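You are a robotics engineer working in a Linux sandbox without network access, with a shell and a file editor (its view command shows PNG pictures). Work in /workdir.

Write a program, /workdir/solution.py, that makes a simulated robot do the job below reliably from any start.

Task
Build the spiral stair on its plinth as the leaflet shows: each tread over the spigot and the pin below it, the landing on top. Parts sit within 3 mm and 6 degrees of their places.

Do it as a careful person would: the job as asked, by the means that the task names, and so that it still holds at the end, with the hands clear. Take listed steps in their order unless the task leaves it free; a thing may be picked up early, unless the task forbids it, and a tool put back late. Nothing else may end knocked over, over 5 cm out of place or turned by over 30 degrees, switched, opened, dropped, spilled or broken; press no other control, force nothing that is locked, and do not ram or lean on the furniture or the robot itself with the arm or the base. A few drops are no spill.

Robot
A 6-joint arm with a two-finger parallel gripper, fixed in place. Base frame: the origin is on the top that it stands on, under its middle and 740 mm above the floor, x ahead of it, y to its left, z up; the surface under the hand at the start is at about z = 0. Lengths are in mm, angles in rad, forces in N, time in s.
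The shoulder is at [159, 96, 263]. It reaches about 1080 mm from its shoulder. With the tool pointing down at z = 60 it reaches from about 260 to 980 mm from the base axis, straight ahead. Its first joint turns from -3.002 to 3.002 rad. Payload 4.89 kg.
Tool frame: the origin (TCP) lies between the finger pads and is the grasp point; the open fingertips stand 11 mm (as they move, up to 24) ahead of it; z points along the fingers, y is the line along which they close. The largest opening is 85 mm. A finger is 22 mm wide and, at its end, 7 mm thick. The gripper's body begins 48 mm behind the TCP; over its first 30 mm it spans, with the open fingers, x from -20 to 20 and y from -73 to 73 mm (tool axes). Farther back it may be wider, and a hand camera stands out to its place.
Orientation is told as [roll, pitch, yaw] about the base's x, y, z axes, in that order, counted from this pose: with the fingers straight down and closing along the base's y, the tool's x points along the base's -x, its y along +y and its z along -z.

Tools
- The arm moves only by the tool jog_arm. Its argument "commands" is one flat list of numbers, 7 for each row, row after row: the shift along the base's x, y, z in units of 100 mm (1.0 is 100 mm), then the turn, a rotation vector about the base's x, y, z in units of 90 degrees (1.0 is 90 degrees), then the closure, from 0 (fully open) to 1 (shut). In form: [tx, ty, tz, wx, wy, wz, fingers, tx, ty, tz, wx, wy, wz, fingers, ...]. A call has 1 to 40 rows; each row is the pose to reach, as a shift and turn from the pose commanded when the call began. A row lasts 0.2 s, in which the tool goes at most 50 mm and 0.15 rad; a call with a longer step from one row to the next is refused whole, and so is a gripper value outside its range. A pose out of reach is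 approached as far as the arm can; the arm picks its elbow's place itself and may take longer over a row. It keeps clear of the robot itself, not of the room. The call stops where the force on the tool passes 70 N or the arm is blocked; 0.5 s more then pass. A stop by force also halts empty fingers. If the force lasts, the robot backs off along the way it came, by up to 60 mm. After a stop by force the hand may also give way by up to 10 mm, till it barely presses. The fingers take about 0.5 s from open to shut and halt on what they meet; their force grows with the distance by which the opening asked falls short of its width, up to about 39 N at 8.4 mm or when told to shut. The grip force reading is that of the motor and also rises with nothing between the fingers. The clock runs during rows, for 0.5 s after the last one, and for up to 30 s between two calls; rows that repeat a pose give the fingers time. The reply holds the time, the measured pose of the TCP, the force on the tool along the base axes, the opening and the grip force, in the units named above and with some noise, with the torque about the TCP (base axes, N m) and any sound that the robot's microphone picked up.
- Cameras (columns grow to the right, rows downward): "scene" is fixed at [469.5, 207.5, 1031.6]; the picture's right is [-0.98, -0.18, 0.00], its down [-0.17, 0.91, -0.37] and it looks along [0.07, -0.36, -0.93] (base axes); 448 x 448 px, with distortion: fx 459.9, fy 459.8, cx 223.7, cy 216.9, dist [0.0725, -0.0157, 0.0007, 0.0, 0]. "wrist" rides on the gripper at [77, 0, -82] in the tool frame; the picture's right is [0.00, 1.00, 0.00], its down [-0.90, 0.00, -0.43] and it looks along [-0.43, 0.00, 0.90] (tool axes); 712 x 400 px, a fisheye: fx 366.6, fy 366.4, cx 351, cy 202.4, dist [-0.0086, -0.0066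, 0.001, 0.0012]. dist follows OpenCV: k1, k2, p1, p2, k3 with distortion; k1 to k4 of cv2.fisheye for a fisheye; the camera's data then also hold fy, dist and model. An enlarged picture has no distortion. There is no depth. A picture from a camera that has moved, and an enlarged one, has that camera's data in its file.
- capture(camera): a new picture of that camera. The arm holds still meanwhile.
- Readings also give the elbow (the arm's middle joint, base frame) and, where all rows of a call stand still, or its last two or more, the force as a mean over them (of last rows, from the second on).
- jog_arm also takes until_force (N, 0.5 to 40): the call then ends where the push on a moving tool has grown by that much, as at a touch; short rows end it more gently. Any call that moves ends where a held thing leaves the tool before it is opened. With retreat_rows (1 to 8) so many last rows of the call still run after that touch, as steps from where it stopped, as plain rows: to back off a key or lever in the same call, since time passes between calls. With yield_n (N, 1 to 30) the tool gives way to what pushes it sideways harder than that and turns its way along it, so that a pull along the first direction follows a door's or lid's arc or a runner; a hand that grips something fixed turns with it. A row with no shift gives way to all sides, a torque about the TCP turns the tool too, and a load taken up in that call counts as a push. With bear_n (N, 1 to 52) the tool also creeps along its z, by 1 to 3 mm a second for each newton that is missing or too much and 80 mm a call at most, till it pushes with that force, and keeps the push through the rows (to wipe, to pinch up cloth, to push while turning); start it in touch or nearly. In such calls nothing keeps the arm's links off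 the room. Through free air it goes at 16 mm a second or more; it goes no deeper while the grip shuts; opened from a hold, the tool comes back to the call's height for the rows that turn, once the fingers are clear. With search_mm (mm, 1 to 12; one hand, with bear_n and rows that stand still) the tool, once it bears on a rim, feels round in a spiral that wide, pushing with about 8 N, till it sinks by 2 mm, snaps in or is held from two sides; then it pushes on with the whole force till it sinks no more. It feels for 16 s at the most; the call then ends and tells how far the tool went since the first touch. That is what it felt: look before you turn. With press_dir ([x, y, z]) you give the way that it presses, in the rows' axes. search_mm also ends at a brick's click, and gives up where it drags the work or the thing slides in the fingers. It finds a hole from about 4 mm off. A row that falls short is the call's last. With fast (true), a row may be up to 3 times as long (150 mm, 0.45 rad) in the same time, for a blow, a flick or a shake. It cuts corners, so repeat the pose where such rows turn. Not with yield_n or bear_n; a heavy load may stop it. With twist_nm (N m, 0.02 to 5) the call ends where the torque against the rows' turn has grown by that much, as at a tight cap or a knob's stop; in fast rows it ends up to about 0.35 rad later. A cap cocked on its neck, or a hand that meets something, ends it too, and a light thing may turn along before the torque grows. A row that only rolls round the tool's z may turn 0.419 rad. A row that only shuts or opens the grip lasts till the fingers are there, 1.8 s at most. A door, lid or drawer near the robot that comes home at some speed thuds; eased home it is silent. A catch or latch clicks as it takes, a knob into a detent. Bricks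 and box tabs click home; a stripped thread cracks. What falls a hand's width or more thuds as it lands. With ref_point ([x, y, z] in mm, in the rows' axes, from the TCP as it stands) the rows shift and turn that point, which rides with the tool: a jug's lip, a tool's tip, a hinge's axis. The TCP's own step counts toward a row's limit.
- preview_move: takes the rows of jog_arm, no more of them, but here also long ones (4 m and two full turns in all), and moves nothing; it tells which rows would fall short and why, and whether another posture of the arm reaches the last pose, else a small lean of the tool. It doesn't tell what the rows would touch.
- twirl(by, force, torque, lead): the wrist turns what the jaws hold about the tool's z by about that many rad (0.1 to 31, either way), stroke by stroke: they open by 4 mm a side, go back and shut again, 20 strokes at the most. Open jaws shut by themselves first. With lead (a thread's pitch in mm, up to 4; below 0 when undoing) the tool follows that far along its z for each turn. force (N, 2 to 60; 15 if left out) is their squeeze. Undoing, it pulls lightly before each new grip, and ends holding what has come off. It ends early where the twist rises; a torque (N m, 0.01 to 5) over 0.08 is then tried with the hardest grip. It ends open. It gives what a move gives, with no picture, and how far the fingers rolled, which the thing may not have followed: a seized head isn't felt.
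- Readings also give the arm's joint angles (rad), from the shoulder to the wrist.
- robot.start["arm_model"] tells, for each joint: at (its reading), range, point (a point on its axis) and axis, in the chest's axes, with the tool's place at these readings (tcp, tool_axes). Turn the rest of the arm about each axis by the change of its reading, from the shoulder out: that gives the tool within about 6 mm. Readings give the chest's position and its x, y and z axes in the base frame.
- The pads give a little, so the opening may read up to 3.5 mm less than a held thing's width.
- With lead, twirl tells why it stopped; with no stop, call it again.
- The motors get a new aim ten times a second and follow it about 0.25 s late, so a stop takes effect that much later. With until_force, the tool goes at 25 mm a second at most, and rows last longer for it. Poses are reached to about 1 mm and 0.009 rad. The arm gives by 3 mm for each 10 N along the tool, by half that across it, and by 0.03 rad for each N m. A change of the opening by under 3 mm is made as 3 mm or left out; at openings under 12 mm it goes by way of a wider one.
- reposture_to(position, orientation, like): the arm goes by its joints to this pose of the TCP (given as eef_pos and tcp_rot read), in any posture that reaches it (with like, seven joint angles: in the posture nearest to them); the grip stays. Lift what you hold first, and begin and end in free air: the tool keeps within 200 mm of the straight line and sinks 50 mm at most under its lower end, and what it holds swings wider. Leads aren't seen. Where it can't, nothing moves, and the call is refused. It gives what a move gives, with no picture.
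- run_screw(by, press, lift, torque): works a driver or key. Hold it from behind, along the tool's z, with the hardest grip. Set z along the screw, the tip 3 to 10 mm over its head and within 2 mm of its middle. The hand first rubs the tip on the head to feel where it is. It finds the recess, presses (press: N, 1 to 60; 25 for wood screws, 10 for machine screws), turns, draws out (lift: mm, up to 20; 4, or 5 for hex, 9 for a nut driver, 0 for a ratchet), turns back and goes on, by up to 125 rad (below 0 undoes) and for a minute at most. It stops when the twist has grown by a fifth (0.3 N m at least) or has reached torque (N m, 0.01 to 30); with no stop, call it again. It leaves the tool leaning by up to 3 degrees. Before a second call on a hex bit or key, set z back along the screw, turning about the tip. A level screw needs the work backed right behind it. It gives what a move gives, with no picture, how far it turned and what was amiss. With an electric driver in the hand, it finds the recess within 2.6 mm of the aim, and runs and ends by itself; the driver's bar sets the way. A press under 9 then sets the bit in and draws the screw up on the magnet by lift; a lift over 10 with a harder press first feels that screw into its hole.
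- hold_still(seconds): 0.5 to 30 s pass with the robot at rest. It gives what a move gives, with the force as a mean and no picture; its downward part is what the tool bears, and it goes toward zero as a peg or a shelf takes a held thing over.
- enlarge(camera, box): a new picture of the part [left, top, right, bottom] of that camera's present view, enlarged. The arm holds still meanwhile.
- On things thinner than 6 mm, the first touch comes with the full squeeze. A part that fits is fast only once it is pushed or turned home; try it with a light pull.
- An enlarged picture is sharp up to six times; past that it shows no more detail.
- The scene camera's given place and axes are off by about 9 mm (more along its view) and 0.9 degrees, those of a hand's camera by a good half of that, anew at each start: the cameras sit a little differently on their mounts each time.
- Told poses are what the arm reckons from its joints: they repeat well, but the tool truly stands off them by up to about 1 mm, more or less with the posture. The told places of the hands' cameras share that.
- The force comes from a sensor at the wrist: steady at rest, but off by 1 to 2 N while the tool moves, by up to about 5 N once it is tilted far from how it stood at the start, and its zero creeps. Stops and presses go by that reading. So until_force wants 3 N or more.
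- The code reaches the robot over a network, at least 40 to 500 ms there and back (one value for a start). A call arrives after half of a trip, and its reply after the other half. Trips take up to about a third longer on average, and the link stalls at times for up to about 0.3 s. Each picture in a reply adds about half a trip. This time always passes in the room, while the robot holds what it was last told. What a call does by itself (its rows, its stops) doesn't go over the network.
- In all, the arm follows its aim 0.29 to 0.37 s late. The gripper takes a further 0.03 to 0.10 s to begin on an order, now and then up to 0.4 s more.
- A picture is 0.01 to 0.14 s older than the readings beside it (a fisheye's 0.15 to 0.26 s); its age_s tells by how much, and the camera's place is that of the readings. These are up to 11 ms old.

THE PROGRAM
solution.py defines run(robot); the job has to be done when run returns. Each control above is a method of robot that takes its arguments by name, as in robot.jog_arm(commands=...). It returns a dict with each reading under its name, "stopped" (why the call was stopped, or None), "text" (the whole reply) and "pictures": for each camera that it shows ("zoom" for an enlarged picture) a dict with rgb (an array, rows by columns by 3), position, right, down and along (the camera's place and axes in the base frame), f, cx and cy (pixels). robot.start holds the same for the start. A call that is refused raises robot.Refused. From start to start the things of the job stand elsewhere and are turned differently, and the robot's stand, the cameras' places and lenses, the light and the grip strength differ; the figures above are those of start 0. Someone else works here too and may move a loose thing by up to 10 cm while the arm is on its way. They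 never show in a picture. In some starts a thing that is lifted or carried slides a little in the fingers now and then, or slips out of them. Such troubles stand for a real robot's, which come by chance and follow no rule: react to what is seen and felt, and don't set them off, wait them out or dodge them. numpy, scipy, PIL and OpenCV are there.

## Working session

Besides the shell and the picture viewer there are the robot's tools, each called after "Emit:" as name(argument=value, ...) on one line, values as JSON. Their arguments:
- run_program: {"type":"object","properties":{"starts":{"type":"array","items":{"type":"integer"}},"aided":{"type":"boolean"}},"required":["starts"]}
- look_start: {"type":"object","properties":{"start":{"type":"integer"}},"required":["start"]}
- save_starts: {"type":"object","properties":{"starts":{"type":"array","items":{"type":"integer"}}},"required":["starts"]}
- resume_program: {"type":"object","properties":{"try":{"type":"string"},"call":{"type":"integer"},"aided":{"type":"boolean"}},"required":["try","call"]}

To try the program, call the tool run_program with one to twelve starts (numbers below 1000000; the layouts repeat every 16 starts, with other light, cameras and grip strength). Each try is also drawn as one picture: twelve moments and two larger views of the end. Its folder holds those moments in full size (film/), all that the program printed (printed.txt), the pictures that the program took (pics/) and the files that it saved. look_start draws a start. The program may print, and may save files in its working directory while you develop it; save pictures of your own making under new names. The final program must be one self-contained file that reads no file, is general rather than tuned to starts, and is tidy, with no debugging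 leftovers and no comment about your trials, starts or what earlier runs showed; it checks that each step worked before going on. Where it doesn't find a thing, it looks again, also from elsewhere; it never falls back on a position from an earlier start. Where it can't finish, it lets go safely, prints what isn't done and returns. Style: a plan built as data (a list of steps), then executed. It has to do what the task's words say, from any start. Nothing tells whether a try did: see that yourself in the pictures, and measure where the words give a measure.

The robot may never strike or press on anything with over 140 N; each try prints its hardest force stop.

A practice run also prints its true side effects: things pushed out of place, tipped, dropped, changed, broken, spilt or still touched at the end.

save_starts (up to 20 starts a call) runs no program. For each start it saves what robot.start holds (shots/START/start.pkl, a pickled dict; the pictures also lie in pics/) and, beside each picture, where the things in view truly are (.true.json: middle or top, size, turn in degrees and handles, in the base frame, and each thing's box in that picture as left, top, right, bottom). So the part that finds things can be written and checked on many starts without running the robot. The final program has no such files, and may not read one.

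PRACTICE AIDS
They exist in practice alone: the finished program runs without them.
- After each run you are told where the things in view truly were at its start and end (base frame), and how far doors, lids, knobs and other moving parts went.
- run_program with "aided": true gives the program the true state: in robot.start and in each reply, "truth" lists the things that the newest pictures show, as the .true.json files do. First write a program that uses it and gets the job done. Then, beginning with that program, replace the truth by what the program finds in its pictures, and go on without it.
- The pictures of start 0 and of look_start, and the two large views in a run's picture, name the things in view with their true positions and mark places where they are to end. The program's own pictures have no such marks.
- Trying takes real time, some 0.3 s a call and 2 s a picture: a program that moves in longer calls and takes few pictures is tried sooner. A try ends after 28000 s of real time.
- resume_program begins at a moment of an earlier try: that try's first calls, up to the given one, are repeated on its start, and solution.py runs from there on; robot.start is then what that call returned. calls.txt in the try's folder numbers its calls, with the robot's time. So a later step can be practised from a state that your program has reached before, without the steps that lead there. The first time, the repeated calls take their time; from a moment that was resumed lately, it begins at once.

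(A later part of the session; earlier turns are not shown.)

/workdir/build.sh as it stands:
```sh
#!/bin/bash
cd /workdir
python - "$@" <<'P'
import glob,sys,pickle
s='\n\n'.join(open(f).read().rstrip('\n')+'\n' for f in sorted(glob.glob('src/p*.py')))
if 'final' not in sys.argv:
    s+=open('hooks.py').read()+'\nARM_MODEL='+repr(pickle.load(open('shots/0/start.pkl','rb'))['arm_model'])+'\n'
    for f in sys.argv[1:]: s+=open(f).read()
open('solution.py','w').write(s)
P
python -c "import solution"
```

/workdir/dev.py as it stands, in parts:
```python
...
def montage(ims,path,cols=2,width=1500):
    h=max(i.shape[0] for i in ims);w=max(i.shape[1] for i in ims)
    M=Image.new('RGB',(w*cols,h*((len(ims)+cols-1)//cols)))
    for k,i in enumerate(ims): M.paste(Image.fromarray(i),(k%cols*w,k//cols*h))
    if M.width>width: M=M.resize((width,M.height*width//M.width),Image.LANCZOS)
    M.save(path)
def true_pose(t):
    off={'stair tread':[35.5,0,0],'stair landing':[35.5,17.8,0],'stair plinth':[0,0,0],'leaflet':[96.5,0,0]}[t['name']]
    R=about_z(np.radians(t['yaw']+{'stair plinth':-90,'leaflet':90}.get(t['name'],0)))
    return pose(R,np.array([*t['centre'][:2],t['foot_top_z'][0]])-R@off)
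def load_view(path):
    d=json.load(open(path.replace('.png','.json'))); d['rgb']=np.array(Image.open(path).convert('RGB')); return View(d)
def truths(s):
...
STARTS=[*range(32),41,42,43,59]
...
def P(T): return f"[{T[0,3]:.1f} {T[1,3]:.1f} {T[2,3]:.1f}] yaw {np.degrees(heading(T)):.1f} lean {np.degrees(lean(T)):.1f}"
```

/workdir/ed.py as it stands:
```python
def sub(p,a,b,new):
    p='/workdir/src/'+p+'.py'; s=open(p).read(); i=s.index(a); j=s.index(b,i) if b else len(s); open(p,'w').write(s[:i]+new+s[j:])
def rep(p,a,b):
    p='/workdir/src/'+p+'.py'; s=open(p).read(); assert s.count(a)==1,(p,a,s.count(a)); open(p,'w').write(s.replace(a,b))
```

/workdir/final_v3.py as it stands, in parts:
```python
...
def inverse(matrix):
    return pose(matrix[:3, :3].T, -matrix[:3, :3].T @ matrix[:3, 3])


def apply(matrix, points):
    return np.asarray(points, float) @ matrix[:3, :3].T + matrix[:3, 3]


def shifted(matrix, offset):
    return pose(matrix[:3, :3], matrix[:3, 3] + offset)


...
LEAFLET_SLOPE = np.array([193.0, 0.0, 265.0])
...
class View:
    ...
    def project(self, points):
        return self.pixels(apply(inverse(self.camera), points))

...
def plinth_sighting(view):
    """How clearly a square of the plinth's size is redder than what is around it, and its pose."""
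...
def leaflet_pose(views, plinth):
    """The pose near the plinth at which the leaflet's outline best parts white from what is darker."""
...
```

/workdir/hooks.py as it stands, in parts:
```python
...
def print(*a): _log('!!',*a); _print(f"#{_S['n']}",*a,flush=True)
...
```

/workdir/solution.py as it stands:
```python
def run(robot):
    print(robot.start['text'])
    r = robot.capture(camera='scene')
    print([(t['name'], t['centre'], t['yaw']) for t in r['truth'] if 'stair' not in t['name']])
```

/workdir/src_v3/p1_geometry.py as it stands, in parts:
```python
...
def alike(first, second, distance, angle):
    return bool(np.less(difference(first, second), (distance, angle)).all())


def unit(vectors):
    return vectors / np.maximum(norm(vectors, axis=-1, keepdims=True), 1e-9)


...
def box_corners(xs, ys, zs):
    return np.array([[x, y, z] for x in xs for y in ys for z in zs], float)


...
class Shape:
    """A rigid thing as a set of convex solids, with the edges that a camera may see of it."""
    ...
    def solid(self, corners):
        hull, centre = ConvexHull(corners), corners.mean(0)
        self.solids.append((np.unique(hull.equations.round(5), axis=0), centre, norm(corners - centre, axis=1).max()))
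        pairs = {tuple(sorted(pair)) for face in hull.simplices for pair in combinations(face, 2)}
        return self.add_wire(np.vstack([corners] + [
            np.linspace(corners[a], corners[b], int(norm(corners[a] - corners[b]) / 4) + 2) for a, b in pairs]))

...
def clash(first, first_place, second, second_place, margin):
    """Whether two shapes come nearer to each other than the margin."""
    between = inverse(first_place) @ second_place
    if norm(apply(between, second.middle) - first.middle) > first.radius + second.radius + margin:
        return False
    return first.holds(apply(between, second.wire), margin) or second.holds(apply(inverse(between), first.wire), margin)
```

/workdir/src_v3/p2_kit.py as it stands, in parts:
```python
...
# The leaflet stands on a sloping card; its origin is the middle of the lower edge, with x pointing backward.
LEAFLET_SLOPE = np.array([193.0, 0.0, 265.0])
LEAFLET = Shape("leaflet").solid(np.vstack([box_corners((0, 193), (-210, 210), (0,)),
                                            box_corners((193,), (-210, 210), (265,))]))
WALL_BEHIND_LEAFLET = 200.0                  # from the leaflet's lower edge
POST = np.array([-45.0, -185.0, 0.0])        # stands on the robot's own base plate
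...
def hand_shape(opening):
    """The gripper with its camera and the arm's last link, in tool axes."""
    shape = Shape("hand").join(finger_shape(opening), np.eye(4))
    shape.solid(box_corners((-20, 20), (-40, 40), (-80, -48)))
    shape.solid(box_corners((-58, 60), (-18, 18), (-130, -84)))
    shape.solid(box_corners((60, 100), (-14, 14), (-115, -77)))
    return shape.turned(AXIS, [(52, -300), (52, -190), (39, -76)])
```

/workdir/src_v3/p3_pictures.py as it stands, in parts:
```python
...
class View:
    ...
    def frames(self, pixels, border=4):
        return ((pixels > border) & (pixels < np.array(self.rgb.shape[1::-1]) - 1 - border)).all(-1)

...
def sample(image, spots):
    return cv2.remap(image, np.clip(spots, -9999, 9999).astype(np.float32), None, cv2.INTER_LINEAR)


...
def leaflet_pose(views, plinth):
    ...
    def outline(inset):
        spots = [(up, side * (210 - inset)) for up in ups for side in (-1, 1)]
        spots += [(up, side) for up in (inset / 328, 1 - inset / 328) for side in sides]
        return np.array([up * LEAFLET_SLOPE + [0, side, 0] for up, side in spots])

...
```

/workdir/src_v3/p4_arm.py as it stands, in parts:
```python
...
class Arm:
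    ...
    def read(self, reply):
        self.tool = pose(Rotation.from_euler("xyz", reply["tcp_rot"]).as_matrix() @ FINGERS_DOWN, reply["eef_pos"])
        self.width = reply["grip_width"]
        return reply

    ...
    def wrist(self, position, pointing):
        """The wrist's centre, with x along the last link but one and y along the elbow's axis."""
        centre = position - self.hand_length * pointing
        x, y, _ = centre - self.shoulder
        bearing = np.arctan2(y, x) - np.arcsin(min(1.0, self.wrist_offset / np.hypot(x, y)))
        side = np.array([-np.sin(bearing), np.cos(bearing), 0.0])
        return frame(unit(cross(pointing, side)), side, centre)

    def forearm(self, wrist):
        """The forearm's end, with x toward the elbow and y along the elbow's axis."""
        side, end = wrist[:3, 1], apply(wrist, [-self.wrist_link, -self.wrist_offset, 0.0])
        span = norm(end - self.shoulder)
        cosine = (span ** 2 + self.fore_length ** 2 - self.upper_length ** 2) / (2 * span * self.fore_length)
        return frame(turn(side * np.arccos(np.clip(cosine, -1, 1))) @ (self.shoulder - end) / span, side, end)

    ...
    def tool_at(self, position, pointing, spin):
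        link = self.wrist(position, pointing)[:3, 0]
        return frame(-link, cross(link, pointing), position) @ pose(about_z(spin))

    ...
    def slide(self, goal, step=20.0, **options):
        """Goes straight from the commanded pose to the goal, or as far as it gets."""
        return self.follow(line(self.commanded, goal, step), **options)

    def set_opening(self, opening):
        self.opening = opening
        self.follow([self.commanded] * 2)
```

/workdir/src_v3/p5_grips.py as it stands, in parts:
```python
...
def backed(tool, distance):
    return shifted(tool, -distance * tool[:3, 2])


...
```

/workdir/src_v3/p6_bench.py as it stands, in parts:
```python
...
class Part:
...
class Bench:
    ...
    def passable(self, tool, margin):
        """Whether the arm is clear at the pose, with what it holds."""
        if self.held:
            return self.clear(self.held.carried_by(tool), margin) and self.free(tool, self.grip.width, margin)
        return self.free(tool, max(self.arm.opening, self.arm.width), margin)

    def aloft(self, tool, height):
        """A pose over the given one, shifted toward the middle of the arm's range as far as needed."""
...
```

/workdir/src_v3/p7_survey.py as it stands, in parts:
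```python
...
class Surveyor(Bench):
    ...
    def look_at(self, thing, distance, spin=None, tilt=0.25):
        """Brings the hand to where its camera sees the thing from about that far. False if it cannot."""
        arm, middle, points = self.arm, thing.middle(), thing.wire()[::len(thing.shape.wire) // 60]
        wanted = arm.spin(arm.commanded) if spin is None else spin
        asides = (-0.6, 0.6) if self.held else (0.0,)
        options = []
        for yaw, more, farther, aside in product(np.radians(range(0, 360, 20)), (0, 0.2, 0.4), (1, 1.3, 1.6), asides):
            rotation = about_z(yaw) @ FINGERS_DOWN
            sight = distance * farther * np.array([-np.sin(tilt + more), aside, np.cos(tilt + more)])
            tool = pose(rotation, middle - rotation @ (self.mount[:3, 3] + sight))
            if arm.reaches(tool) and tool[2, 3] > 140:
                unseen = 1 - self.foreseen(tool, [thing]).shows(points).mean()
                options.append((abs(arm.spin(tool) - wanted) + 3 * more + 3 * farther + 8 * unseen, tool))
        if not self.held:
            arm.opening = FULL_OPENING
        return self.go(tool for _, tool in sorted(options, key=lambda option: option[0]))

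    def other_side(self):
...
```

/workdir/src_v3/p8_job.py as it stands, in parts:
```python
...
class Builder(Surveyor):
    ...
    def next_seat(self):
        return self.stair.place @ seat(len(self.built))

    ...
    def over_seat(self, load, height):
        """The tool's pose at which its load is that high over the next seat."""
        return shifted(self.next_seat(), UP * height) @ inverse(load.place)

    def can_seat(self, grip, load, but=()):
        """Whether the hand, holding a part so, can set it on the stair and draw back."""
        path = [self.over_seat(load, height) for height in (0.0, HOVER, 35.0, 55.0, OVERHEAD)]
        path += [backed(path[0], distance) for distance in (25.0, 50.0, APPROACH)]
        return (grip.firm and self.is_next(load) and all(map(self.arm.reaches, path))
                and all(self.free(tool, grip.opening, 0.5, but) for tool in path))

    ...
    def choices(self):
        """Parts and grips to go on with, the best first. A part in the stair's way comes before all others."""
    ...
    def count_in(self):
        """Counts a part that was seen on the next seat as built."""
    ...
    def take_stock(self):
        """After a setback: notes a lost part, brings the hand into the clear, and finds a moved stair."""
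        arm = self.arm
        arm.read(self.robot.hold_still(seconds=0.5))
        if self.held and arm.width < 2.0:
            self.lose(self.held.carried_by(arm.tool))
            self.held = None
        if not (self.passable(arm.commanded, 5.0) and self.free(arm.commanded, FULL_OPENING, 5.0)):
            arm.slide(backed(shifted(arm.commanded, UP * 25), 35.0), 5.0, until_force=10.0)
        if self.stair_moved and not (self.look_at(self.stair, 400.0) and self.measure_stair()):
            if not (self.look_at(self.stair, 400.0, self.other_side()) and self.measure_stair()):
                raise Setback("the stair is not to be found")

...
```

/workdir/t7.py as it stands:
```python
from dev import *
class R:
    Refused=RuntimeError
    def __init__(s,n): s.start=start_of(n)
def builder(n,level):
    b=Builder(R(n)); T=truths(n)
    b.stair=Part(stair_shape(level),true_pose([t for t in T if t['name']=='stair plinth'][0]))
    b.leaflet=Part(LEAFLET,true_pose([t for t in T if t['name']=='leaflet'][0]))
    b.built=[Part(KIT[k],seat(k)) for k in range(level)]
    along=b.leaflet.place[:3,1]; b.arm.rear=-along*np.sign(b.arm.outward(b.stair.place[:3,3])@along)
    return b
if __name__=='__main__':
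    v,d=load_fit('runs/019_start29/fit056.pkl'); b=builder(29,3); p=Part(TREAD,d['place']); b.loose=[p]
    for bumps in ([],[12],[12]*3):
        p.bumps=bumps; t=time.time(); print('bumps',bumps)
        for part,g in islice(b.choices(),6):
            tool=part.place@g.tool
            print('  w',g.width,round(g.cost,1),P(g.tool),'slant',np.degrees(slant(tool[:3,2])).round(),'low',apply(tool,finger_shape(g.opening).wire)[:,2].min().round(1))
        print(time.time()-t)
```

```bash
cd /workdir && cp final_v3.py solution.py && cat > t8.py <<'E'
from dev import *
import os
def case(d):
    s=int(d.split('start')[1]); T=truths(s)
    L=true_pose([t for t in T if t['name']=='leaflet'][0]); Pl=true_pose([t for t in T if t['name']=='stair plinth'][0])
    files=sorted(glob.glob(d+'/pics/*.png'))
    wr=[b for a,b in zip(files,files[1:]) if a.endswith('zoom.png') and b.endswith('wrist.png') and int(os.path.basename(b)[:3])==int(os.path.basename(a)[:3])+1][:3]
    sc=load_view(d+'/pics/000_scene.png'); shift=(Pl-plinth_sighting(sc)[1])[:3,3]
    if norm(shift)<70: sc.camera=shifted(sc.told,shift)
    return [*map(load_view,wr),sc],Pl,L,shift
def draw(v,poses):
    im=v.rgb.copy()
    for p,c in poses:
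        for u in np.linspace(0,1,30):
            for q in ([u,-210],[u,210],[0,420*u-210],[1,420*u-210]):
                px=v.project(apply(p,[q[0]*LEAFLET_SLOPE+[0,q[1],0]]))[0]; cv2.circle(im,tuple(np.clip(px,-999,9999).astype(int).tolist()),2,c,-1)
    return im
if __name__=='__main__':
    for d in sorted(glob.glob('runs/022_*')):
        views,Pl,L,shift=case(d); e=leaflet_pose(views,Pl); print(d,P(inverse(L)@e),shift)
        if '1606' in d: montage([draw(v,[(L,(0,255,0)),(e,(255,0,0))]) for v in views],'/tmp/l.png')
E
python t8.py
```

```text
runs/022_start1600 [1.2 4.7 0.0] yaw 0.2 lean 0.0 [-8. -2.  0.]
runs/022_start1601 [1.6 -4.0 0.0] yaw 0.8 lean 0.0 [ -2. -12.   0.]
runs/022_start1602 [3.6 -2.6 0.0] yaw 1.0 lean 0.0 [30.  0.  0.]
runs/022_start1603 [6.1 -1.2 0.0] yaw 0.8 lean 0.0 [-21. -17.   0.]
runs/022_start1604 [2.2 8.7 0.0] yaw 0.7 lean 0.0 [-20.  -8.   0.]
runs/022_start1605 [-0.7 -7.4 0.0] yaw -2.0 lean 0.0 [-1.  2.  0.]
runs/022_start1606 [-0.1 5.6 0.0] yaw -0.3 lean 0.0 [-4. -3.  0.]
runs/022_start1607 [2.6 -2.0 0.0] yaw -0.8 lean 0.0 [13.  2.  0.]
```

View /tmp/l.png

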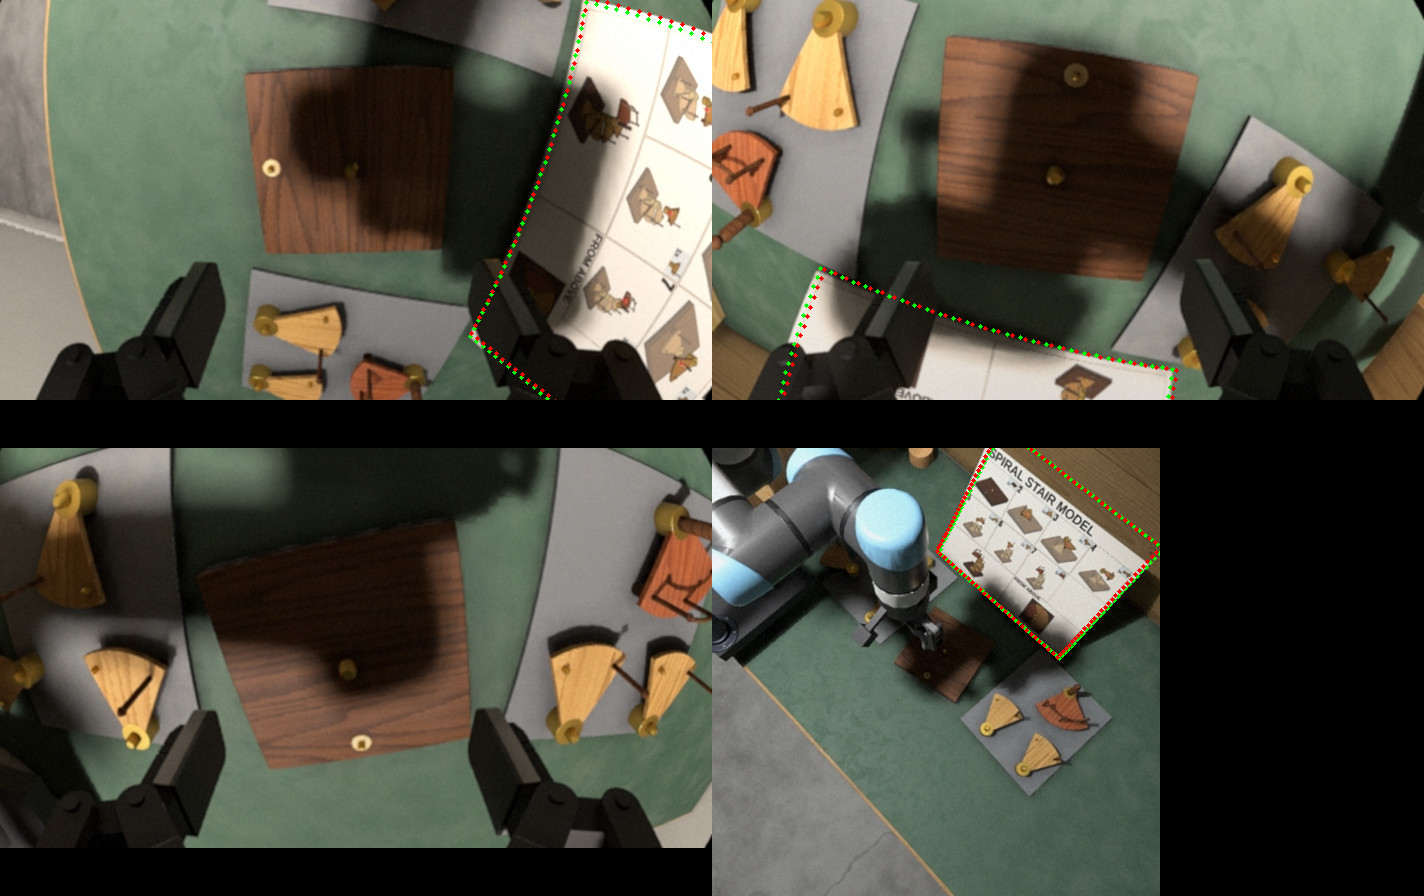

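```bash
cd /workdir && cat > t9.py <<'E'
from dev import *
items=[]
for d in sorted(glob.glob('runs/022_*')+glob.glob('runs/021_*')+glob.glob('runs/018_*')+['runs/020_start23']):
    if '1606' in d: continue
    s=int(d.split('start')[1]); T=truths(s); t=[t for t in T if t['name']=='leaflet'][0]; L=true_pose(t)
    for f in sorted(glob.glob(d+'/pics/*wrist.png')):
        v=load_view(f); items.append((v,L,np.log(cv2.medianBlur(np.ascontiguousarray(v.rgb.min(2)),3)+np.float32(8)),f))
print(len(items),t)
def score(x0,z0,x1,z1,inset=3):
    a,b=np.array([x0,0,z0]),np.array([x1,0,z1]); n=norm(b-a)
    def outline(i):
        sp=[(u,s*(210-i)) for u in np.linspace(.05,.95,12) for s in(-1,1)]+[(u,s) for u in(i/n,1-i/n) for s in np.linspace(-195,195,14)]
        return np.array([a+u*(b-a)+[0,s,0] for u,s in sp])
    I,O=outline(inset),outline(-inset); tot=0
    for v,L,w,_ in items:
        i,o=v.project(apply(L,I))[None],v.project(apply(L,O))[None]
        tot+=(np.clip(sample(w,i)-sample(w,o),-.5,.5)*v.frames(i,1)*v.frames(o,1)).sum()
    return tot
res=sorted([(round(float(score(0,0,x,z))),x,z) for x in range(120,200,5) for z in range(225,285,5)])[::-1]
print(res[:6],score(0,0,193,265))
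_,x,z=res[0]
print(sorted([(round(float(score(a,b,x,z))),a,b) for a in range(-6,16,3) for b in range(-3,16,3)])[::-1][:4])
top=lambda it: it[0].frames(it[0].project(apply(it[1],[[x,s,z] for s in range(-210,211,20)]))).sum()
ims=[]
for v,L,_,f in sorted(items,key=top)[::-1][:12:3]:
    im=v.rgb.copy()
    for sl,c in (([193,0,265],(255,0,0)),([x,0,z],(0,255,0))):
        for u in np.linspace(0,1,30):
            for q in ([u,-210],[u,210],[0,420*u-210],[1,420*u-210]):
                px=v.project(apply(L,[q[0]*np.array(sl)+[0,q[1],0]]))[0]; cv2.circle(im,tuple(np.clip(px,-999,9999).astype(int).tolist()),2,c,-1)
    ims.append(im)
montage(ims,'/tmp/l2.png')
E
python t9.py
```

```text
219 {'name': 'leaflet', 'centre': [502.0, -510.0, 133.0], 'size': [420.0, 193.0, 265.0], 'yaw': 180.0, 'tilt': 0, 'foot_top_z': [0.0, 265.0], 'box': [60, -18, 264, 118]}
[(911, 140, 230), (905, 140, 225), (905, 135, 225), (903, 140, 235), (900, 155, 255), (893, 145, 230)] 731.7446
[(911, 0, 0), (876, 0, -3), (861, 0, 3), (857, -3, 6)]
```

View /tmp/l2.png

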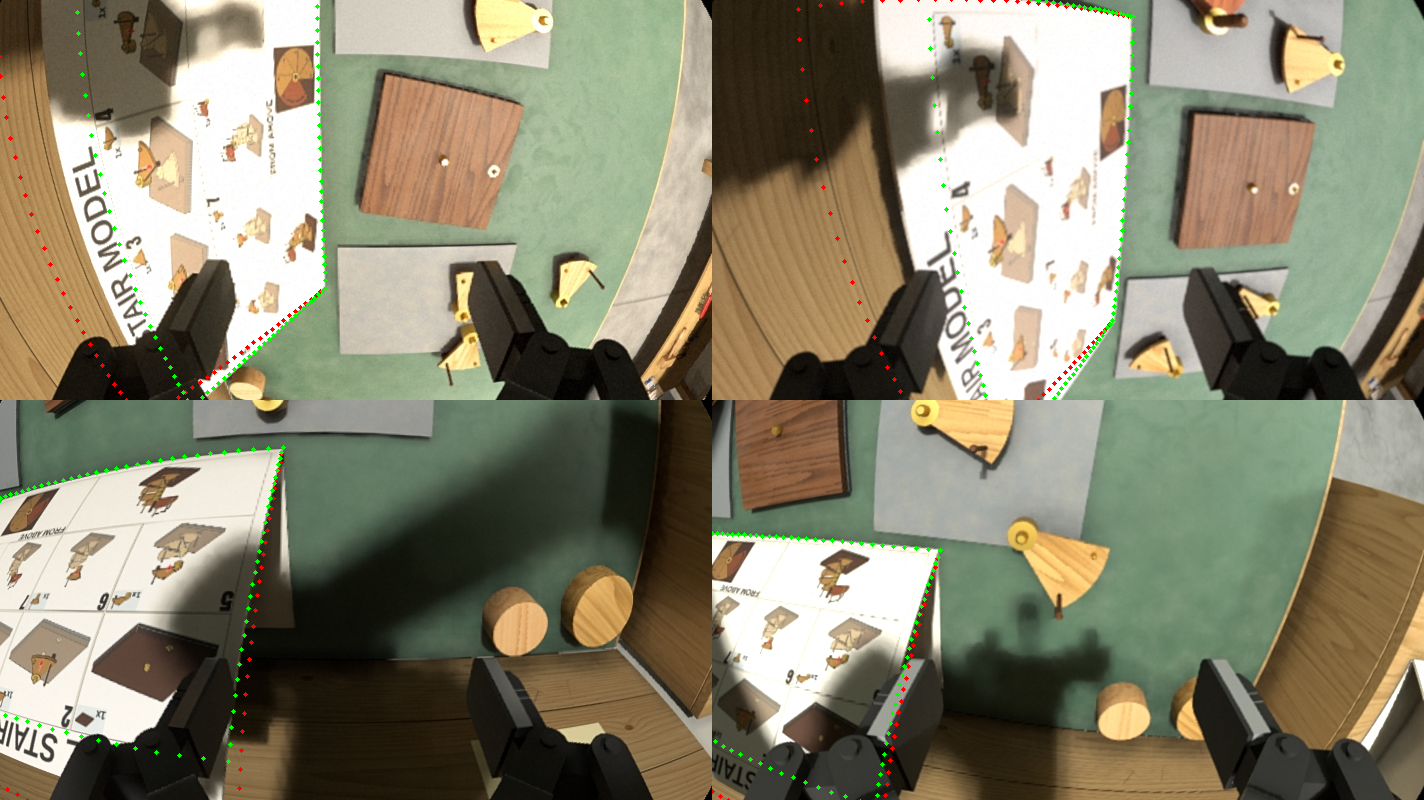

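```bash
cd /workdir && python - <<'E'
from ed import *
sub('p2_kit',"LEAFLET_SLOPE =","WALL_BEHIND_LEAFLET",'''LEAFLET_SLOPE = np.array([156.0, 0.0, 263.0])
LEAFLET = Shape("leaflet").solid(np.vstack([box_corners((0, 193), (-212, 212), (0,)),
                                            box_corners((150, 193), (-212, 212), (266,))]))
''')
rep('p3_pictures',"""        spots = [(up, side * (210 - inset)) for up in ups for side in (-1, 1)]
        spots += [(up, side) for up in (inset / 328, 1 - inset / 328) for side in sides]
""","""        rim = inset / norm(LEAFLET_SLOPE)
        spots = [(up, side * (210 - inset)) for up in ups for side in (-1, 1)]
        spots += [(up, side) for up in (rim, 1 - rim) for side in sides]
""")
rep('p7_survey',"""        return self.go(tool for _, tool in sorted(options, key=lambda option: option[0]))
""","""        return self.go(tool for _, tool in sorted(options, key=lambda option: option[0]) if self.passable(tool, 15.0))
""")
rep('p4_arm',"""    def set_opening(self, opening):
""","""    def settle(self):
        \"\"\"Rests a moment, and draws away from anything that pushes on the tool.\"\"\"
        push = np.array(self.read(self.robot.hold_still(seconds=0.5))["ft_force"])
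        if norm(push) > 8.0:
            self.slide(shifted(self.commanded, 25.0 * unit(push)), 5.0)
        if not alike(self.tool, self.commanded, 2.0, 0.02):
            self.commanded = self.tool

    def set_opening(self, opening):
""")
rep('p8_job',"""        arm.read(self.robot.hold_still(seconds=0.5))
""","""        arm.settle()
""")
E
python t8.py
cat > t10.py <<'E'
from t7 import *
for n in range(16):
    b=builder(n,0); b.loose=[Part(TREAD if t['name']=='stair tread' else LANDING,true_pose(t)) for t in truths(n) if t['name'] in('stair tread','stair landing')]
    st=b.arm.tool; gap=next((m for m in range(0,100,4) if clash(LEAFLET,b.leaflet.place,hand_shape(85),st,m)),99)
    out=[]
    for level in range(6):
        c=next(b.choices(),None)
        if not c: out.append('NONE'); break
        p,g=c; load=Part(p.shape,inverse(g.tool)); direct=b.can_seat(g,load,[p])
        tools=[backed(p.place@g.tool,d) for d in (0,40,102)]+[b.over_seat(load,h) for h in (0,40,85)]
        m=next((m for m in range(0,100,4) if any(clash(LEAFLET,b.leaflet.place,hand_shape(85),t,m) for t in tools)),99)
        out.append(f"{'S' if direct else 'P'}{g.cost:.1f}/{m}")
        p.place=b.next_seat(); b.count_in()
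    print(n,'start gap',gap,out,flush=True)
E
python t10.py
```

```text
runs/022_start1600 [1.6 0.3 0.0] yaw 1.0 lean 0.0 [-8. -2.  0.]
runs/022_start1601 [1.6 -4.0 0.0] yaw 0.8 lean 0.0 [ -2. -12.   0.]
runs/022_start1602 [2.5 -2.6 0.0] yaw 1.0 lean 0.0 [30.  0.  0.]
runs/022_start1603 [7.6 -2.6 0.0] yaw -0.8 lean 0.0 [-21. -17.   0.]
runs/022_start1604 [1.9 8.0 0.0] yaw -0.8 lean 0.0 [-20.  -8.   0.]
runs/022_start1605 [-3.3 -7.3 0.0] yaw -0.5 lean 0.0 [-1.  2.  0.]
runs/022_start1606 [-2.5 -0.3 0.0] yaw -0.2 lean 0.0 [-4. -3.  0.]
runs/022_start1607 [2.5 -2.0 0.0] yaw -0.8 lean 0.0 [13.  2.  0.]
0 start gap 99 ['S1.0/80', 'S1.0/72', 'S1.0/92', 'S3.0/36', 'P7.3/99', 'S0.0/48']
1 start gap 99 ['S1.0/99', 'S1.0/88', 'S1.0/76', 'S1.0/99', 'P7.3/99', 'S0.0/48']
2 start gap 72 ['S1.0/99', 'S1.0/92', 'S1.0/99', 'S1.3/28', 'P7.3/99', 'S0.0/52']
3 start gap 99 ['S1.0/99', 'S1.0/88', 'S1.1/92', 'S1.0/99', 'S1.0/99', 'S0.5/64']
4 start gap 99 ['S1.0/99', 'S1.1/99', 'S1.0/99', 'S1.0/76', 'S1.1/99', 'S0.0/44']
5 start gap 99 ['S1.0/64', 'S1.0/92', 'S1.0/99', 'S1.8/99', 'P7.6/99', 'S0.0/52']
6 start gap 40 ['S1.0/99', 'S1.0/99', 'S1.0/36', 'S1.0/99', 'S1.0/99', 'S0.0/64']
7 start gap 92 ['S1.0/99', 'S1.0/76', 'S1.0/92', 'S1.0/96', 'P7.3/99', 'S0.0/80']
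8 start gap 99 ['S1.0/36', 'S1.0/72', 'S1.0/92', 'S1.0/99', 'S1.0/96', 'S0.0/52']
9 start gap 96 ['S1.0/99', 'S1.0/92', 'S1.0/44', 'S1.0/99', 'P6.7/99', 'S0.0/52']
10 start gap 99 ['S1.0/84', 'S1.0/80', 'S1.1/92', 'S1.0/60', 'S1.0/99', 'S0.0/48']
11 start gap 99 ['S1.0/96', 'S1.0/76', 'S1.1/56', 'S1.0/99', 'S1.0/99', 'S3.1/96']
12 start gap 99 ['S1.0/88', 'S1.0/68', 'S1.0/68', 'S1.0/92', 'P6.7/99', 'S0.0/40']
13 start gap 88 ['S1.0/99', 'S1.0/88', 'S1.1/68', 'S1.0/99', 'S2.3/99', 'S0.0/32']
14 start gap 99 ['S1.0/76', 'S1.0/68', 'S1.0/92', 'S1.1/48', 'P6.7/99', 'S0.0/28']
15 start gap 99 ['S1.0/96', 'S1.0/68', 'S1.0/52', 'S1.0/84', 'P7.3/96', 'S0.0/60']
```

```bash
cd /workdir && cat > t11.py <<'E'
from t7 import *
rng=np.random.default_rng(0)
def gap(b,L,t):
    w=b.arm.wrist(t[:3,3],t[:3,2]); bodies=[(hand_shape(85),t),(WRIST,w),(FOREARM,b.arm.forearm(w))]
    g=next((m for m in range(0,100,8) if any(clash(LEAFLET,L,s,p,m) for s,p in bodies)),99)
    wall=200-max(apply(inverse(L)@p,s.wire)[:,0].max() for s,p in bodies)
    return g,round(wall)
for n in STARTS[:32]:
    b=builder(n,0); L=b.leaflet.place; b.leaflet=None; b.arm.rear=np.array([-1.,0,0]); out=[]
    def move(path,**k):
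        gs=np.array([gap(b,L,t) for t in path]); out.append(f"{gs[:,0].min()}/{gs[:,1].min()}@{path[-1][2,3]:.0f}"); b.arm.commanded=b.arm.tool=path[-1]
    b.arm.move=move; true=b.stair.place; b.stair.place=shifted(true,rng.normal(0,15,3)*LEVEL)
    b.go([b.aloft(b.arm.tool_at(b.stair.place[:3,3],-UP,0.0),350.0)]); b.look_at(b.stair,330.0); b.stair.place=true
    for spin,tilt,distance in ((0.0,0.35,330.0),(-2.0,0.15,270.0),(2.0,0.5,270.0)): b.look_at(b.stair,distance,spin,tilt)
    print(n,*out,flush=True)
E
python t11.py
```

```text
Traceback (most recent call last):
  File "/workdir/t11.py", line 13, in <module>
    b.go([b.aloft(b.arm.tool_at(b.stair.place[:3,3],-UP,0.0),350.0)]); b.look_at(b.stair,330.0); b.stair.place=true
    ~~~~^^^^^^^^^^^^^^^^^^^^^^^^^^^^^^^^^^^^^^^^^^^^^^^^^^^^^^^^^^^^^
  File "/workdir/src/p6_bench.py", line 107, in go
    path = next(filter(None, map(self.route, goals)), None)
  File "/workdir/src/p6_bench.py", line 98, in route
    refused = arm.first_refused(path + list(then))
  File "/workdir/src/p4_arm.py", line 116, in first_refused
    text = self.robot.preview_move(commands=self.rows(picked))["text"]
           ^^^^^^^^^^^^^^^^^^^^^^^
AttributeError: 'R' object has no attribute 'preview_move'
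```

```bash
cd /workdir && sed -i 's/^    def __init__(s,n): s.start=start_of(n)/&\n    def preview_move(s,**k): return dict(text="")/' t7.py && python t11.py
```

```text
0 99/148@350 99/174@255 99/178@245 99/164@189 99/164@172
1 99/185@350 99/185@256 99/188@246 99/180@190 99/180@173
2 80/110@350 99/207@255 99/210@246 99/183@189 99/183@173
3 99/175@350 99/306@255 99/293@246 99/293@189 96/209@173
4 99/362@350 99/370@256 99/341@246 99/341@189 99/257@173
5 99/192@350 99/192@255 99/195@246 99/185@189 99/185@173
6 56/62@350 99/312@255 99/312@246 99/324@189 99/240@173
7 96/103@350 99/171@255 99/174@246 99/172@189 99/172@173
8 99/248@350 99/248@255 99/249@245 99/268@189 88/184@172
9 80/17@350 99/195@255 99/198@245 99/186@189 99/186@172
10 99/262@350 99/262@255 99/263@246 99/279@189 88/192@173
11 99/264@350 99/264@256 99/265@246 99/279@189 88/195@173
12 99/174@350 99/174@255 99/178@246 99/164@189 99/164@173
13 96/171@350 99/284@255 99/286@246 99/290@189 96/208@173
14 99/177@350 99/177@255 99/180@246 99/157@189 99/157@173
15 99/185@350 99/185@255 99/188@246 99/155@189 99/155@173
16 99/176@350 99/188@255 99/191@246 99/164@189 99/164@173
17 99/195@350 99/195@256 99/198@246 99/179@189 99/179@173
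18 99/203@350 99/203@255 99/206@246 99/183@189 99/183@173
19 99/276@350 99/276@255 99/277@245 99/293@189 96/209@172
20 99/342@350 99/342@256 99/341@246 99/341@189 99/257@173
21 64/28@350 99/203@255 99/206@246 99/185@189 99/185@173
22 99/294@350 99/294@256 99/295@246 99/324@190 99/240@173
23 99/99@350 99/188@256 99/191@246 99/172@190 99/172@173
24 99/246@350 99/246@255 99/247@245 99/268@189 80/184@172
25 80/24@350 99/194@255 99/197@245 99/186@189 99/186@172
26 99/218@350 99/250@255 99/251@246 99/279@189 88/193@173
27 99/282@350 99/282@256 99/279@246 99/279@189 88/195@173
28 99/152@350 99/185@255 99/189@245 99/163@189 99/163@172
29 99/254@350 99/281@255 99/282@246 99/290@189 96/209@173
30 80/51@350 99/190@255 99/194@245 99/156@189 99/156@172
31 99/171@350 99/171@255 99/174@246 99/155@189 99/155@173
```

```bash
cd /workdir && ./build.sh final && awk 'length>120{print FILENAME":"FNR": "length}' solution.py; rm -rf src_v4; cp -r src src_v4; cp solution.py final_v4.py; md5sum solution.py; grep -c "def settle" solution.py
```

```text
a99c229b59b786f07f95f37c3464d2c5  solution.py
1
```

Emit:
run_program(starts=[1606,1608,1609,1610,1611,1612,1613,1614,1615], aided=false)

```text
start 1606: the program ran to its end; ended at 417 s after 183 calls; force stops 0; side effects: none; picture: runs/024_start1606/film.png
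truly, at the start (base frame, mm): stair plinth middle [261.0, -543.0, 17.0], turned -79.0 degrees; stair tread middle [249.0, -183.0, 46.0], turned 98.0 degrees; stair tread middle [229.0, -357.0, 46.0], turned -8.0 degrees; stair tread middle [368.0, -328.0, 46.0], turned 165.0 degrees; stair tread middle [231.0, -742.0, 46.0], turned 1.0 degrees; stair tread middle [223.0, -863.0, 46.0], turned -6.0 degrees; stair landing middle [359.0, -840.0, 52.0], turned -178.0 degrees; tread board middle [304.0, -301.0, 4.0], turned -92.0 degrees; landing board middle [299.0, -805.0, 4.0], turned -94.0 degrees; leaflet middle [550.0, -540.0, 133.0], turned -90.0 degrees
truly, at the end (base frame, mm): stair plinth middle [261.0, -543.0, 17.0], turned -79.0 degrees; stair tread middle [291.0, -526.0, 156.0], turned 30.0 degrees; stair tread middle [278.0, -574.0, 108.0], turned -59.0 degrees; stair tread middle [252.0, -578.0, 84.0], turned -104.0 degrees; stair tread middle [230.0, -561.0, 60.0], turned -149.0 degrees; stair tread middle [294.0, -552.0, 132.0], turned -15.0 degrees; stair landing middle [252.0, -505.0, 186.0], turned 75.0 degrees; leaflet middle [550.0, -540.0, 133.0], turned -90.0 degrees; tread board middle [304.0, -301.0, 4.0], turned -92.0 degrees; landing board middle [299.0, -805.0, 4.0], turned -94.0 degrees
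fit tread 1: the tread is no longer where it was
The stair is built.

start 1608: the program ran to its end; ended at 332 s after 176 calls; force stops 0; side effects: none; picture: runs/024_start1608/film.png
truly, at the start (base frame, mm): stair plinth middle [323.0, -535.0, 17.0], turned -84.0 degrees; stair tread middle [237.0, -233.0, 46.0], turned 0.0 degrees; stair tread middle [237.0, -354.0, 46.0], turned -6.0 degrees; stair tread middle [373.0, -345.0, 46.0], turned -122.0 degrees; stair tread middle [218.0, -719.0, 46.0], turned 111.0 degrees; stair tread middle [237.0, -848.0, 46.0], turned -2.0 degrees; stair landing middle [371.0, -858.0, 52.0], turned 175.0 degrees; tread board middle [310.0, -295.0, 4.0], turned -90.0 degrees; leaflet middle [556.0, -582.0, 133.0], turned -90.0 degrees
truly, at the end (base frame, mm): stair plinth middle [323.0, -535.0, 17.0], turned -84.0 degrees; stair tread middle [354.0, -519.0, 156.0], turned 26.0 degrees; stair tread middle [311.0, -569.0, 84.0], turned -109.0 degrees; stair tread middle [291.0, -551.0, 60.0], turned -154.0 degrees; stair tread middle [338.0, -567.0, 108.0], turned -64.0 degrees; stair tread middle [356.0, -546.0, 132.0], turned -20.0 degrees; stair landing middle [317.0, -495.0, 186.0], turned 71.0 degrees; leaflet middle [556.0, -582.0, 133.0], turned -90.0 degrees; tread board middle [310.0, -295.0, 4.0], turned -90.0 degrees; landing board middle [310.0, -785.0, 4.0], turned -90.0 degrees
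The stair is built.

start 1609: the program ran to its end; ended at 429 s after 220 calls; force stops 0; side effects: none; picture: runs/024_start1609/film.png
truly, at the start (base frame, mm): stair plinth middle [519.0, -287.0, 17.0], turned 179.0 degrees; stair tread middle [817.0, -237.0, 46.0], turned -90.0 degrees; stair tread middle [701.0, -178.0, 46.0], turned 71.0 degrees; stair tread middle [735.0, -389.0, 46.0], turned -90.0 degrees; stair tread middle [331.0, -229.0, 46.0], turned 25.0 degrees; stair tread middle [202.0, -237.0, 46.0], turned -92.0 degrees; stair landing middle [224.0, -415.0, 52.0], turned -86.0 degrees
truly, at the end (base frame, mm): stair plinth middle [519.0, -287.0, 17.0], turned 179.0 degrees; stair tread middle [504.0, -318.0, 132.0], turned -116.0 degrees; stair tread middle [488.0, -271.0, 84.0], turned 154.0 degrees; stair tread middle [486.0, -298.0, 108.0], turned -161.0 degrees; stair tread middle [508.0, -253.0, 60.0], turned 109.0 degrees; stair tread middle [531.0, -320.0, 156.0], turned -71.0 degrees; stair landing middle [559.0, -287.0, 186.0], turned -26.0 degrees; leaflet middle [510.0, -550.0, 133.0], turned 180.0 degrees; tread board middle [755.0, -310.0, 4.0], turned -180.0 degrees; landing board middle [265.0, -310.0, 4.0], turned -180.0 degrees
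The stair is built.

start 1610: the program ran to its end; ended at 751 s after 293 calls; force stops 0; side effects: none; picture: runs/024_start1610/film.png
truly, at the start (base frame, mm): stair plinth middle [168.0, 604.0, 17.0], turned 53.0 degrees; stair tread middle [39.0, 262.0, 46.0], turned -19.0 degrees; stair tread middle [82.0, 418.0, 46.0], turned 129.0 degrees; stair tread middle [-164.0, 446.0, 46.0], turned 147.0 degrees; stair tread middle [400.0, 646.0, 46.0], turned -55.0 degrees; stair tread middle [432.0, 768.0, 46.0], turned 133.0 degrees; stair landing middle [332.0, 864.0, 52.0], turned -75.0 degrees; tread board middle [-11.0, 428.0, 4.0], turned 45.0 degrees; leaflet middle [-7.0, 771.0, 133.0], turned 45.0 degrees; landing board middle [336.0, 774.0, 4.0], turned 45.0 degrees
truly, at the end (base frame, mm): stair plinth middle [168.0, 604.0, 17.0], turned 53.0 degrees; stair tread middle [153.0, 636.0, 132.0], turned 118.0 degrees; stair tread middle [203.0, 594.0, 60.0], turned -17.0 degrees; stair tread middle [180.0, 638.0, 108.0], turned 73.0 degrees; stair tread middle [136.0, 615.0, 156.0], turned 163.0 degrees; stair tread middle [200.0, 621.0, 84.0], turned 28.0 degrees; stair landing middle [147.0, 572.0, 186.0], turned -152.0 degrees; leaflet middle [-7.0, 771.0, 133.0], turned 45.0 degrees; landing board middle [336.0, 774.0, 4.0], turned 45.0 degrees; tread board middle [-11.0, 428.0, 4.0], turned 45.0 degrees
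fit tread 5: no tread can be gripped where it lies
fit tread 5: no tread can be gripped where it lies
The stair is built.

start 1611: the program ran to its end; ended at 448 s after 202 calls; force stops 0; side effects: none; picture: runs/024_start1611/film.png
truly, at the start (base frame, mm): stair plinth middle [313.0, -522.0, 17.0], turned -92.0 degrees; stair tread middle [228.0, -226.0, 46.0], turned -153.0 degrees; stair tread middle [237.0, -354.0, 46.0], turned -6.0 degrees; stair tread middle [348.0, -259.0, 46.0], turned 91.0 degrees; stair tread middle [222.0, -721.0, 46.0], turned 111.0 degrees; stair tread middle [231.0, -859.0, 46.0], turned 0.0 degrees; stair landing middle [398.0, -884.0, 52.0], turned -20.0 degrees; landing board middle [302.0, -794.0, 4.0], turned -88.0 degrees
truly, at the end (base frame, mm): stair plinth middle [313.0, -522.0, 17.0], turned -92.0 degrees; stair tread middle [345.0, -538.0, 132.0], turned -28.0 degrees; stair tread middle [279.0, -533.0, 60.0], turned -162.0 degrees; stair tread middle [324.0, -556.0, 108.0], turned -73.0 degrees; stair tread middle [297.0, -554.0, 84.0], turned -117.0 degrees; stair tread middle [347.0, -511.0, 156.0], turned 18.0 degrees; stair landing middle [314.0, -483.0, 186.0], turned 63.0 degrees; leaflet middle [557.0, -554.0, 133.0], turned -90.0 degrees; tread board middle [310.0, -295.0, 4.0], turned -90.0 degrees; landing board middle [302.0, -794.0, 4.0], turned -88.0 degrees
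fit tread 5: it is not to be seen how the tread sits in the fingers
fit tread 5: it is not to be seen how the tread sits in the fingers
The stair is built.

start 1612: the program ran to its end; ended at 349 s after 196 calls; force stops 0; side effects: none; picture: runs/024_start1612/film.png
truly, at the start (base frame, mm): stair plinth middle [501.0, -323.0, 17.0], turned 178.0 degrees; stair tread middle [828.0, -149.0, 43.0], turned 136.0 degrees; stair tread middle [696.0, -237.0, 46.0], turned -96.0 degrees; stair tread middle [750.0, -373.0, 46.0], turned -176.0 degrees; stair tread middle [307.0, -227.0, 46.0], turned 89.0 degrees; stair tread middle [202.0, -238.0, 46.0], turned -92.0 degrees; stair landing middle [261.0, -387.0, 52.0], turned 166.0 degrees; leaflet middle [494.0, -555.0, 133.0], turned 179.0 degrees; landing board middle [265.0, -310.0, 4.0], turned 180.0 degrees
truly, at the end (base frame, mm): stair plinth middle [501.0, -323.0, 17.0], turned 178.0 degrees; stair tread middle [484.0, -355.0, 132.0], turned -117.0 degrees; stair tread middle [489.0, -289.0, 60.0], turned 108.0 degrees; stair tread middle [467.0, -335.0, 108.0], turned -162.0 degrees; stair tread middle [469.0, -307.0, 84.0], turned 153.0 degrees; stair tread middle [512.0, -357.0, 156.0], turned -72.0 degrees; stair landing middle [540.0, -323.0, 186.0], turned -27.0 degrees; leaflet middle [494.0, -555.0, 133.0], turned 179.0 degrees; landing board middle [265.0, -310.0, 4.0], turned 180.0 degrees; tread board middle [755.0, -310.0, 4.0], turned 180.0 degrees
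The stair is built.

start 1613: the program ran to its end; ended at 374 s after 193 calls; force stops 0; side effects: none; picture: runs/024_start1613/film.png
truly, at the start (base frame, mm): stair plinth middle [582.0, -169.0, 17.0], turned -43.0 degrees; stair tread middle [278.0, 1.0, 46.0], turned 78.0 degrees; stair tread middle [399.0, -99.0, 46.0], turned 42.0 degrees; stair tread middle [415.0, 81.0, 46.0], turned -85.0 degrees; stair tread middle [682.0, -346.0, 46.0], turned 50.0 degrees; stair tread middle [768.0, -432.0, 46.0], turned 43.0 degrees; stair landing middle [888.0, -293.0, 52.0], turned -119.0 degrees; landing board middle [774.0, -336.0, 4.0], turned -45.0 degrees
truly, at the end (base frame, mm): stair plinth middle [582.0, -169.0, 17.0], turned -43.0 degrees; stair tread middle [596.0, -136.0, 156.0], turned 67.0 degrees; stair tread middle [595.0, -202.0, 84.0], turned -68.0 degrees; stair tread middle [614.0, -183.0, 108.0], turned -23.0 degrees; stair tread middle [568.0, -202.0, 60.0], turned -113.0 degrees; stair tread middle [615.0, -155.0, 132.0], turned 22.0 degrees; stair landing middle [552.0, -142.0, 186.0], turned 111.0 degrees; leaflet middle [771.0, 7.0, 133.0], turned -45.0 degrees; tread board middle [405.0, -6.0, 4.0], turned -42.0 degrees; landing board middle [774.0, -336.0, 4.0], turned -45.0 degrees
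fit tread 1: the tread has left the fingers
The stair is built.

start 1614: the program ran to its end; ended at 433 s after 200 calls; force stops 0; side effects: none; picture: runs/024_start1614/film.png
truly, at the start (base frame, mm): stair plinth middle [516.0, -322.0, 17.0], turned -173.0 degrees; stair tread middle [819.0, -205.0, 46.0], turned -4.0 degrees; stair tread middle [696.0, -237.0, 46.0], turned -96.0 degrees; stair tread middle [845.0, -433.0, 46.0], turned -52.0 degrees; stair tread middle [323.0, -237.0, 46.0], turned -85.0 degrees; stair tread middle [202.0, -237.0, 46.0], turned -92.0 degrees; stair landing middle [235.0, -414.0, 52.0], turned 180.0 degrees; leaflet middle [510.0, -550.0, 133.0], turned 180.0 degrees; landing board middle [265.0, -310.0, 4.0], turned 180.0 degrees; tread board middle [755.0, -310.0, 4.0], turned 180.0 degrees
truly, at the end (base frame, mm): stair plinth middle [516.0, -322.0, 17.0], turned -173.0 degrees; stair tread middle [486.0, -339.0, 108.0], turned -153.0 degrees; stair tread middle [501.0, -291.0, 60.0], turned 117.0 degrees; stair tread middle [507.0, -356.0, 132.0], turned -108.0 degrees; stair tread middle [483.0, -312.0, 84.0], turned 162.0 degrees; stair tread middle [534.0, -354.0, 156.0], turned -63.0 degrees; stair landing middle [557.0, -316.0, 186.0], turned -18.0 degrees; leaflet middle [510.0, -550.0, 133.0], turned 180.0 degrees; tread board middle [755.0, -310.0, 4.0], turned 180.0 degrees; landing board middle [265.0, -310.0, 4.0], turned 180.0 degrees
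The stair is built.

start 1615: the program ran to its end; ended at 437 s after 202 calls; force stops 0; side effects: none; picture: runs/024_start1615/film.png
truly, at the start (base frame, mm): stair plinth middle [511.0, -269.0, 17.0], turned 172.0 degrees; stair tread middle [817.0, -187.0, 46.0], turned -90.0 degrees; stair tread middle [738.0, 5.0, 38.0], turned 87.0 degrees; stair tread middle [839.0, -331.0, 46.0], turned -15.0 degrees; stair tread middle [323.0, -187.0, 46.0], turned -85.0 degrees; stair tread middle [202.0, -187.0, 46.0], turned -92.0 degrees; stair landing middle [238.0, -309.0, 52.0], turned 94.0 degrees
truly, at the end (base frame, mm): stair plinth middle [511.0, -269.0, 17.0], turned 172.0 degrees; stair tread middle [481.0, -250.0, 84.0], turned 147.0 degrees; stair tread middle [492.0, -300.0, 132.0], turned -123.0 degrees; stair tread middle [476.0, -277.0, 108.0], turned -168.0 degrees; stair tread middle [504.0, -235.0, 60.0], turned 102.0 degrees; stair tread middle [519.0, -305.0, 156.0], turned -78.0 degrees; stair landing middle [551.0, -274.0, 186.0], turned -33.0 degrees; leaflet middle [510.0, -500.0, 133.0], turned 180.0 degrees; landing board middle [265.0, -260.0, 4.0], turned -180.0 degrees; tread board middle [755.0, -260.0, 4.0], turned -180.0 degrees
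The stair is built.
```

```bash
cd /workdir && ./build.sh && tail -1 solution.py | cut -c1-40
```

```text
ARM_MODEL={'at': [-0.80477, 0.2508, 0.0,
```

Emit:
run_program(starts=[1610,1611], aided=true)

```text
start 1610: the program ran to its end; ended at 961 s after 345 calls; force stops 0; side effects: none; picture: runs/025_start1610/film.png
truly, at the start (base frame, mm): stair plinth middle [168.0, 604.0, 17.0], turned 53.0 degrees; stair tread middle [39.0, 262.0, 46.0], turned -19.0 degrees; stair tread middle [82.0, 418.0, 46.0], turned 129.0 degrees; stair tread middle [-164.0, 446.0, 46.0], turned 147.0 degrees; stair tread middle [400.0, 646.0, 46.0], turned -55.0 degrees; stair tread middle [432.0, 768.0, 46.0], turned 133.0 degrees; stair landing middle [332.0, 864.0, 52.0], turned -75.0 degrees; tread board middle [-11.0, 428.0, 4.0], turned 45.0 degrees; leaflet middle [-7.0, 771.0, 133.0], turned 45.0 degrees; landing board middle [336.0, 774.0, 4.0], turned 45.0 degrees
truly, at the end (base frame, mm): stair plinth middle [168.0, 604.0, 17.0], turned 53.0 degrees; stair tread middle [152.0, 636.0, 132.0], turned 118.0 degrees; stair tread middle [202.0, 594.0, 60.0], turned -17.0 degrees; stair tread middle [179.0, 638.0, 108.0], turned 73.0 degrees; stair tread middle [135.0, 615.0, 156.0], turned 163.0 degrees; stair tread middle [200.0, 621.0, 84.0], turned 28.0 degrees; stair landing middle [146.0, 573.0, 186.0], turned -153.0 degrees; leaflet middle [-7.0, 771.0, 133.0], turned 45.0 degrees; landing board middle [336.0, 774.0, 4.0], turned 45.0 degrees; tread board middle [-11.0, 428.0, 4.0], turned 45.0 degrees
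#85 fit tread 1: the tread is no longer where it was
#185 fit tread 5: no tread can be gripped where it lies
#284 fit tread 5: no tread can be gripped where it lies
#345 The stair is built.
#345 END built 6 calls 345 real 1019 cpu 443

start 1611: the program ran to its end; ended at 408 s after 184 calls; force stops 0; side effects: none; picture: runs/025_start1611/film.png
truly, at the start (base frame, mm): stair plinth middle [313.0, -522.0, 17.0], turned -92.0 degrees; stair tread middle [228.0, -226.0, 46.0], turned -153.0 degrees; stair tread middle [237.0, -354.0, 46.0], turned -6.0 degrees; stair tread middle [348.0, -259.0, 46.0], turned 91.0 degrees; stair tread middle [222.0, -721.0, 46.0], turned 111.0 degrees; stair tread middle [231.0, -859.0, 46.0], turned 0.0 degrees; stair landing middle [398.0, -884.0, 52.0], turned -20.0 degrees; landing board middle [302.0, -794.0, 4.0], turned -88.0 degrees
truly, at the end (base frame, mm): stair plinth middle [313.0, -522.0, 17.0], turned -92.0 degrees; stair tread middle [345.0, -538.0, 132.0], turned -28.0 degrees; stair tread middle [279.0, -533.0, 60.0], turned -162.0 degrees; stair tread middle [324.0, -556.0, 108.0], turned -73.0 degrees; stair tread middle [297.0, -554.0, 84.0], turned -117.0 degrees; stair tread middle [347.0, -511.0, 156.0], turned 17.0 degrees; stair landing middle [314.0, -483.0, 186.0], turned 62.0 degrees; leaflet middle [557.0, -554.0, 133.0], turned -90.0 degrees; tread board middle [310.0, -295.0, 4.0], turned -90.0 degrees; landing board middle [302.0, -794.0, 4.0], turned -88.0 degrees
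#184 The stair is built.
#184 END built 6 calls 184 real 387 cpu 79
```

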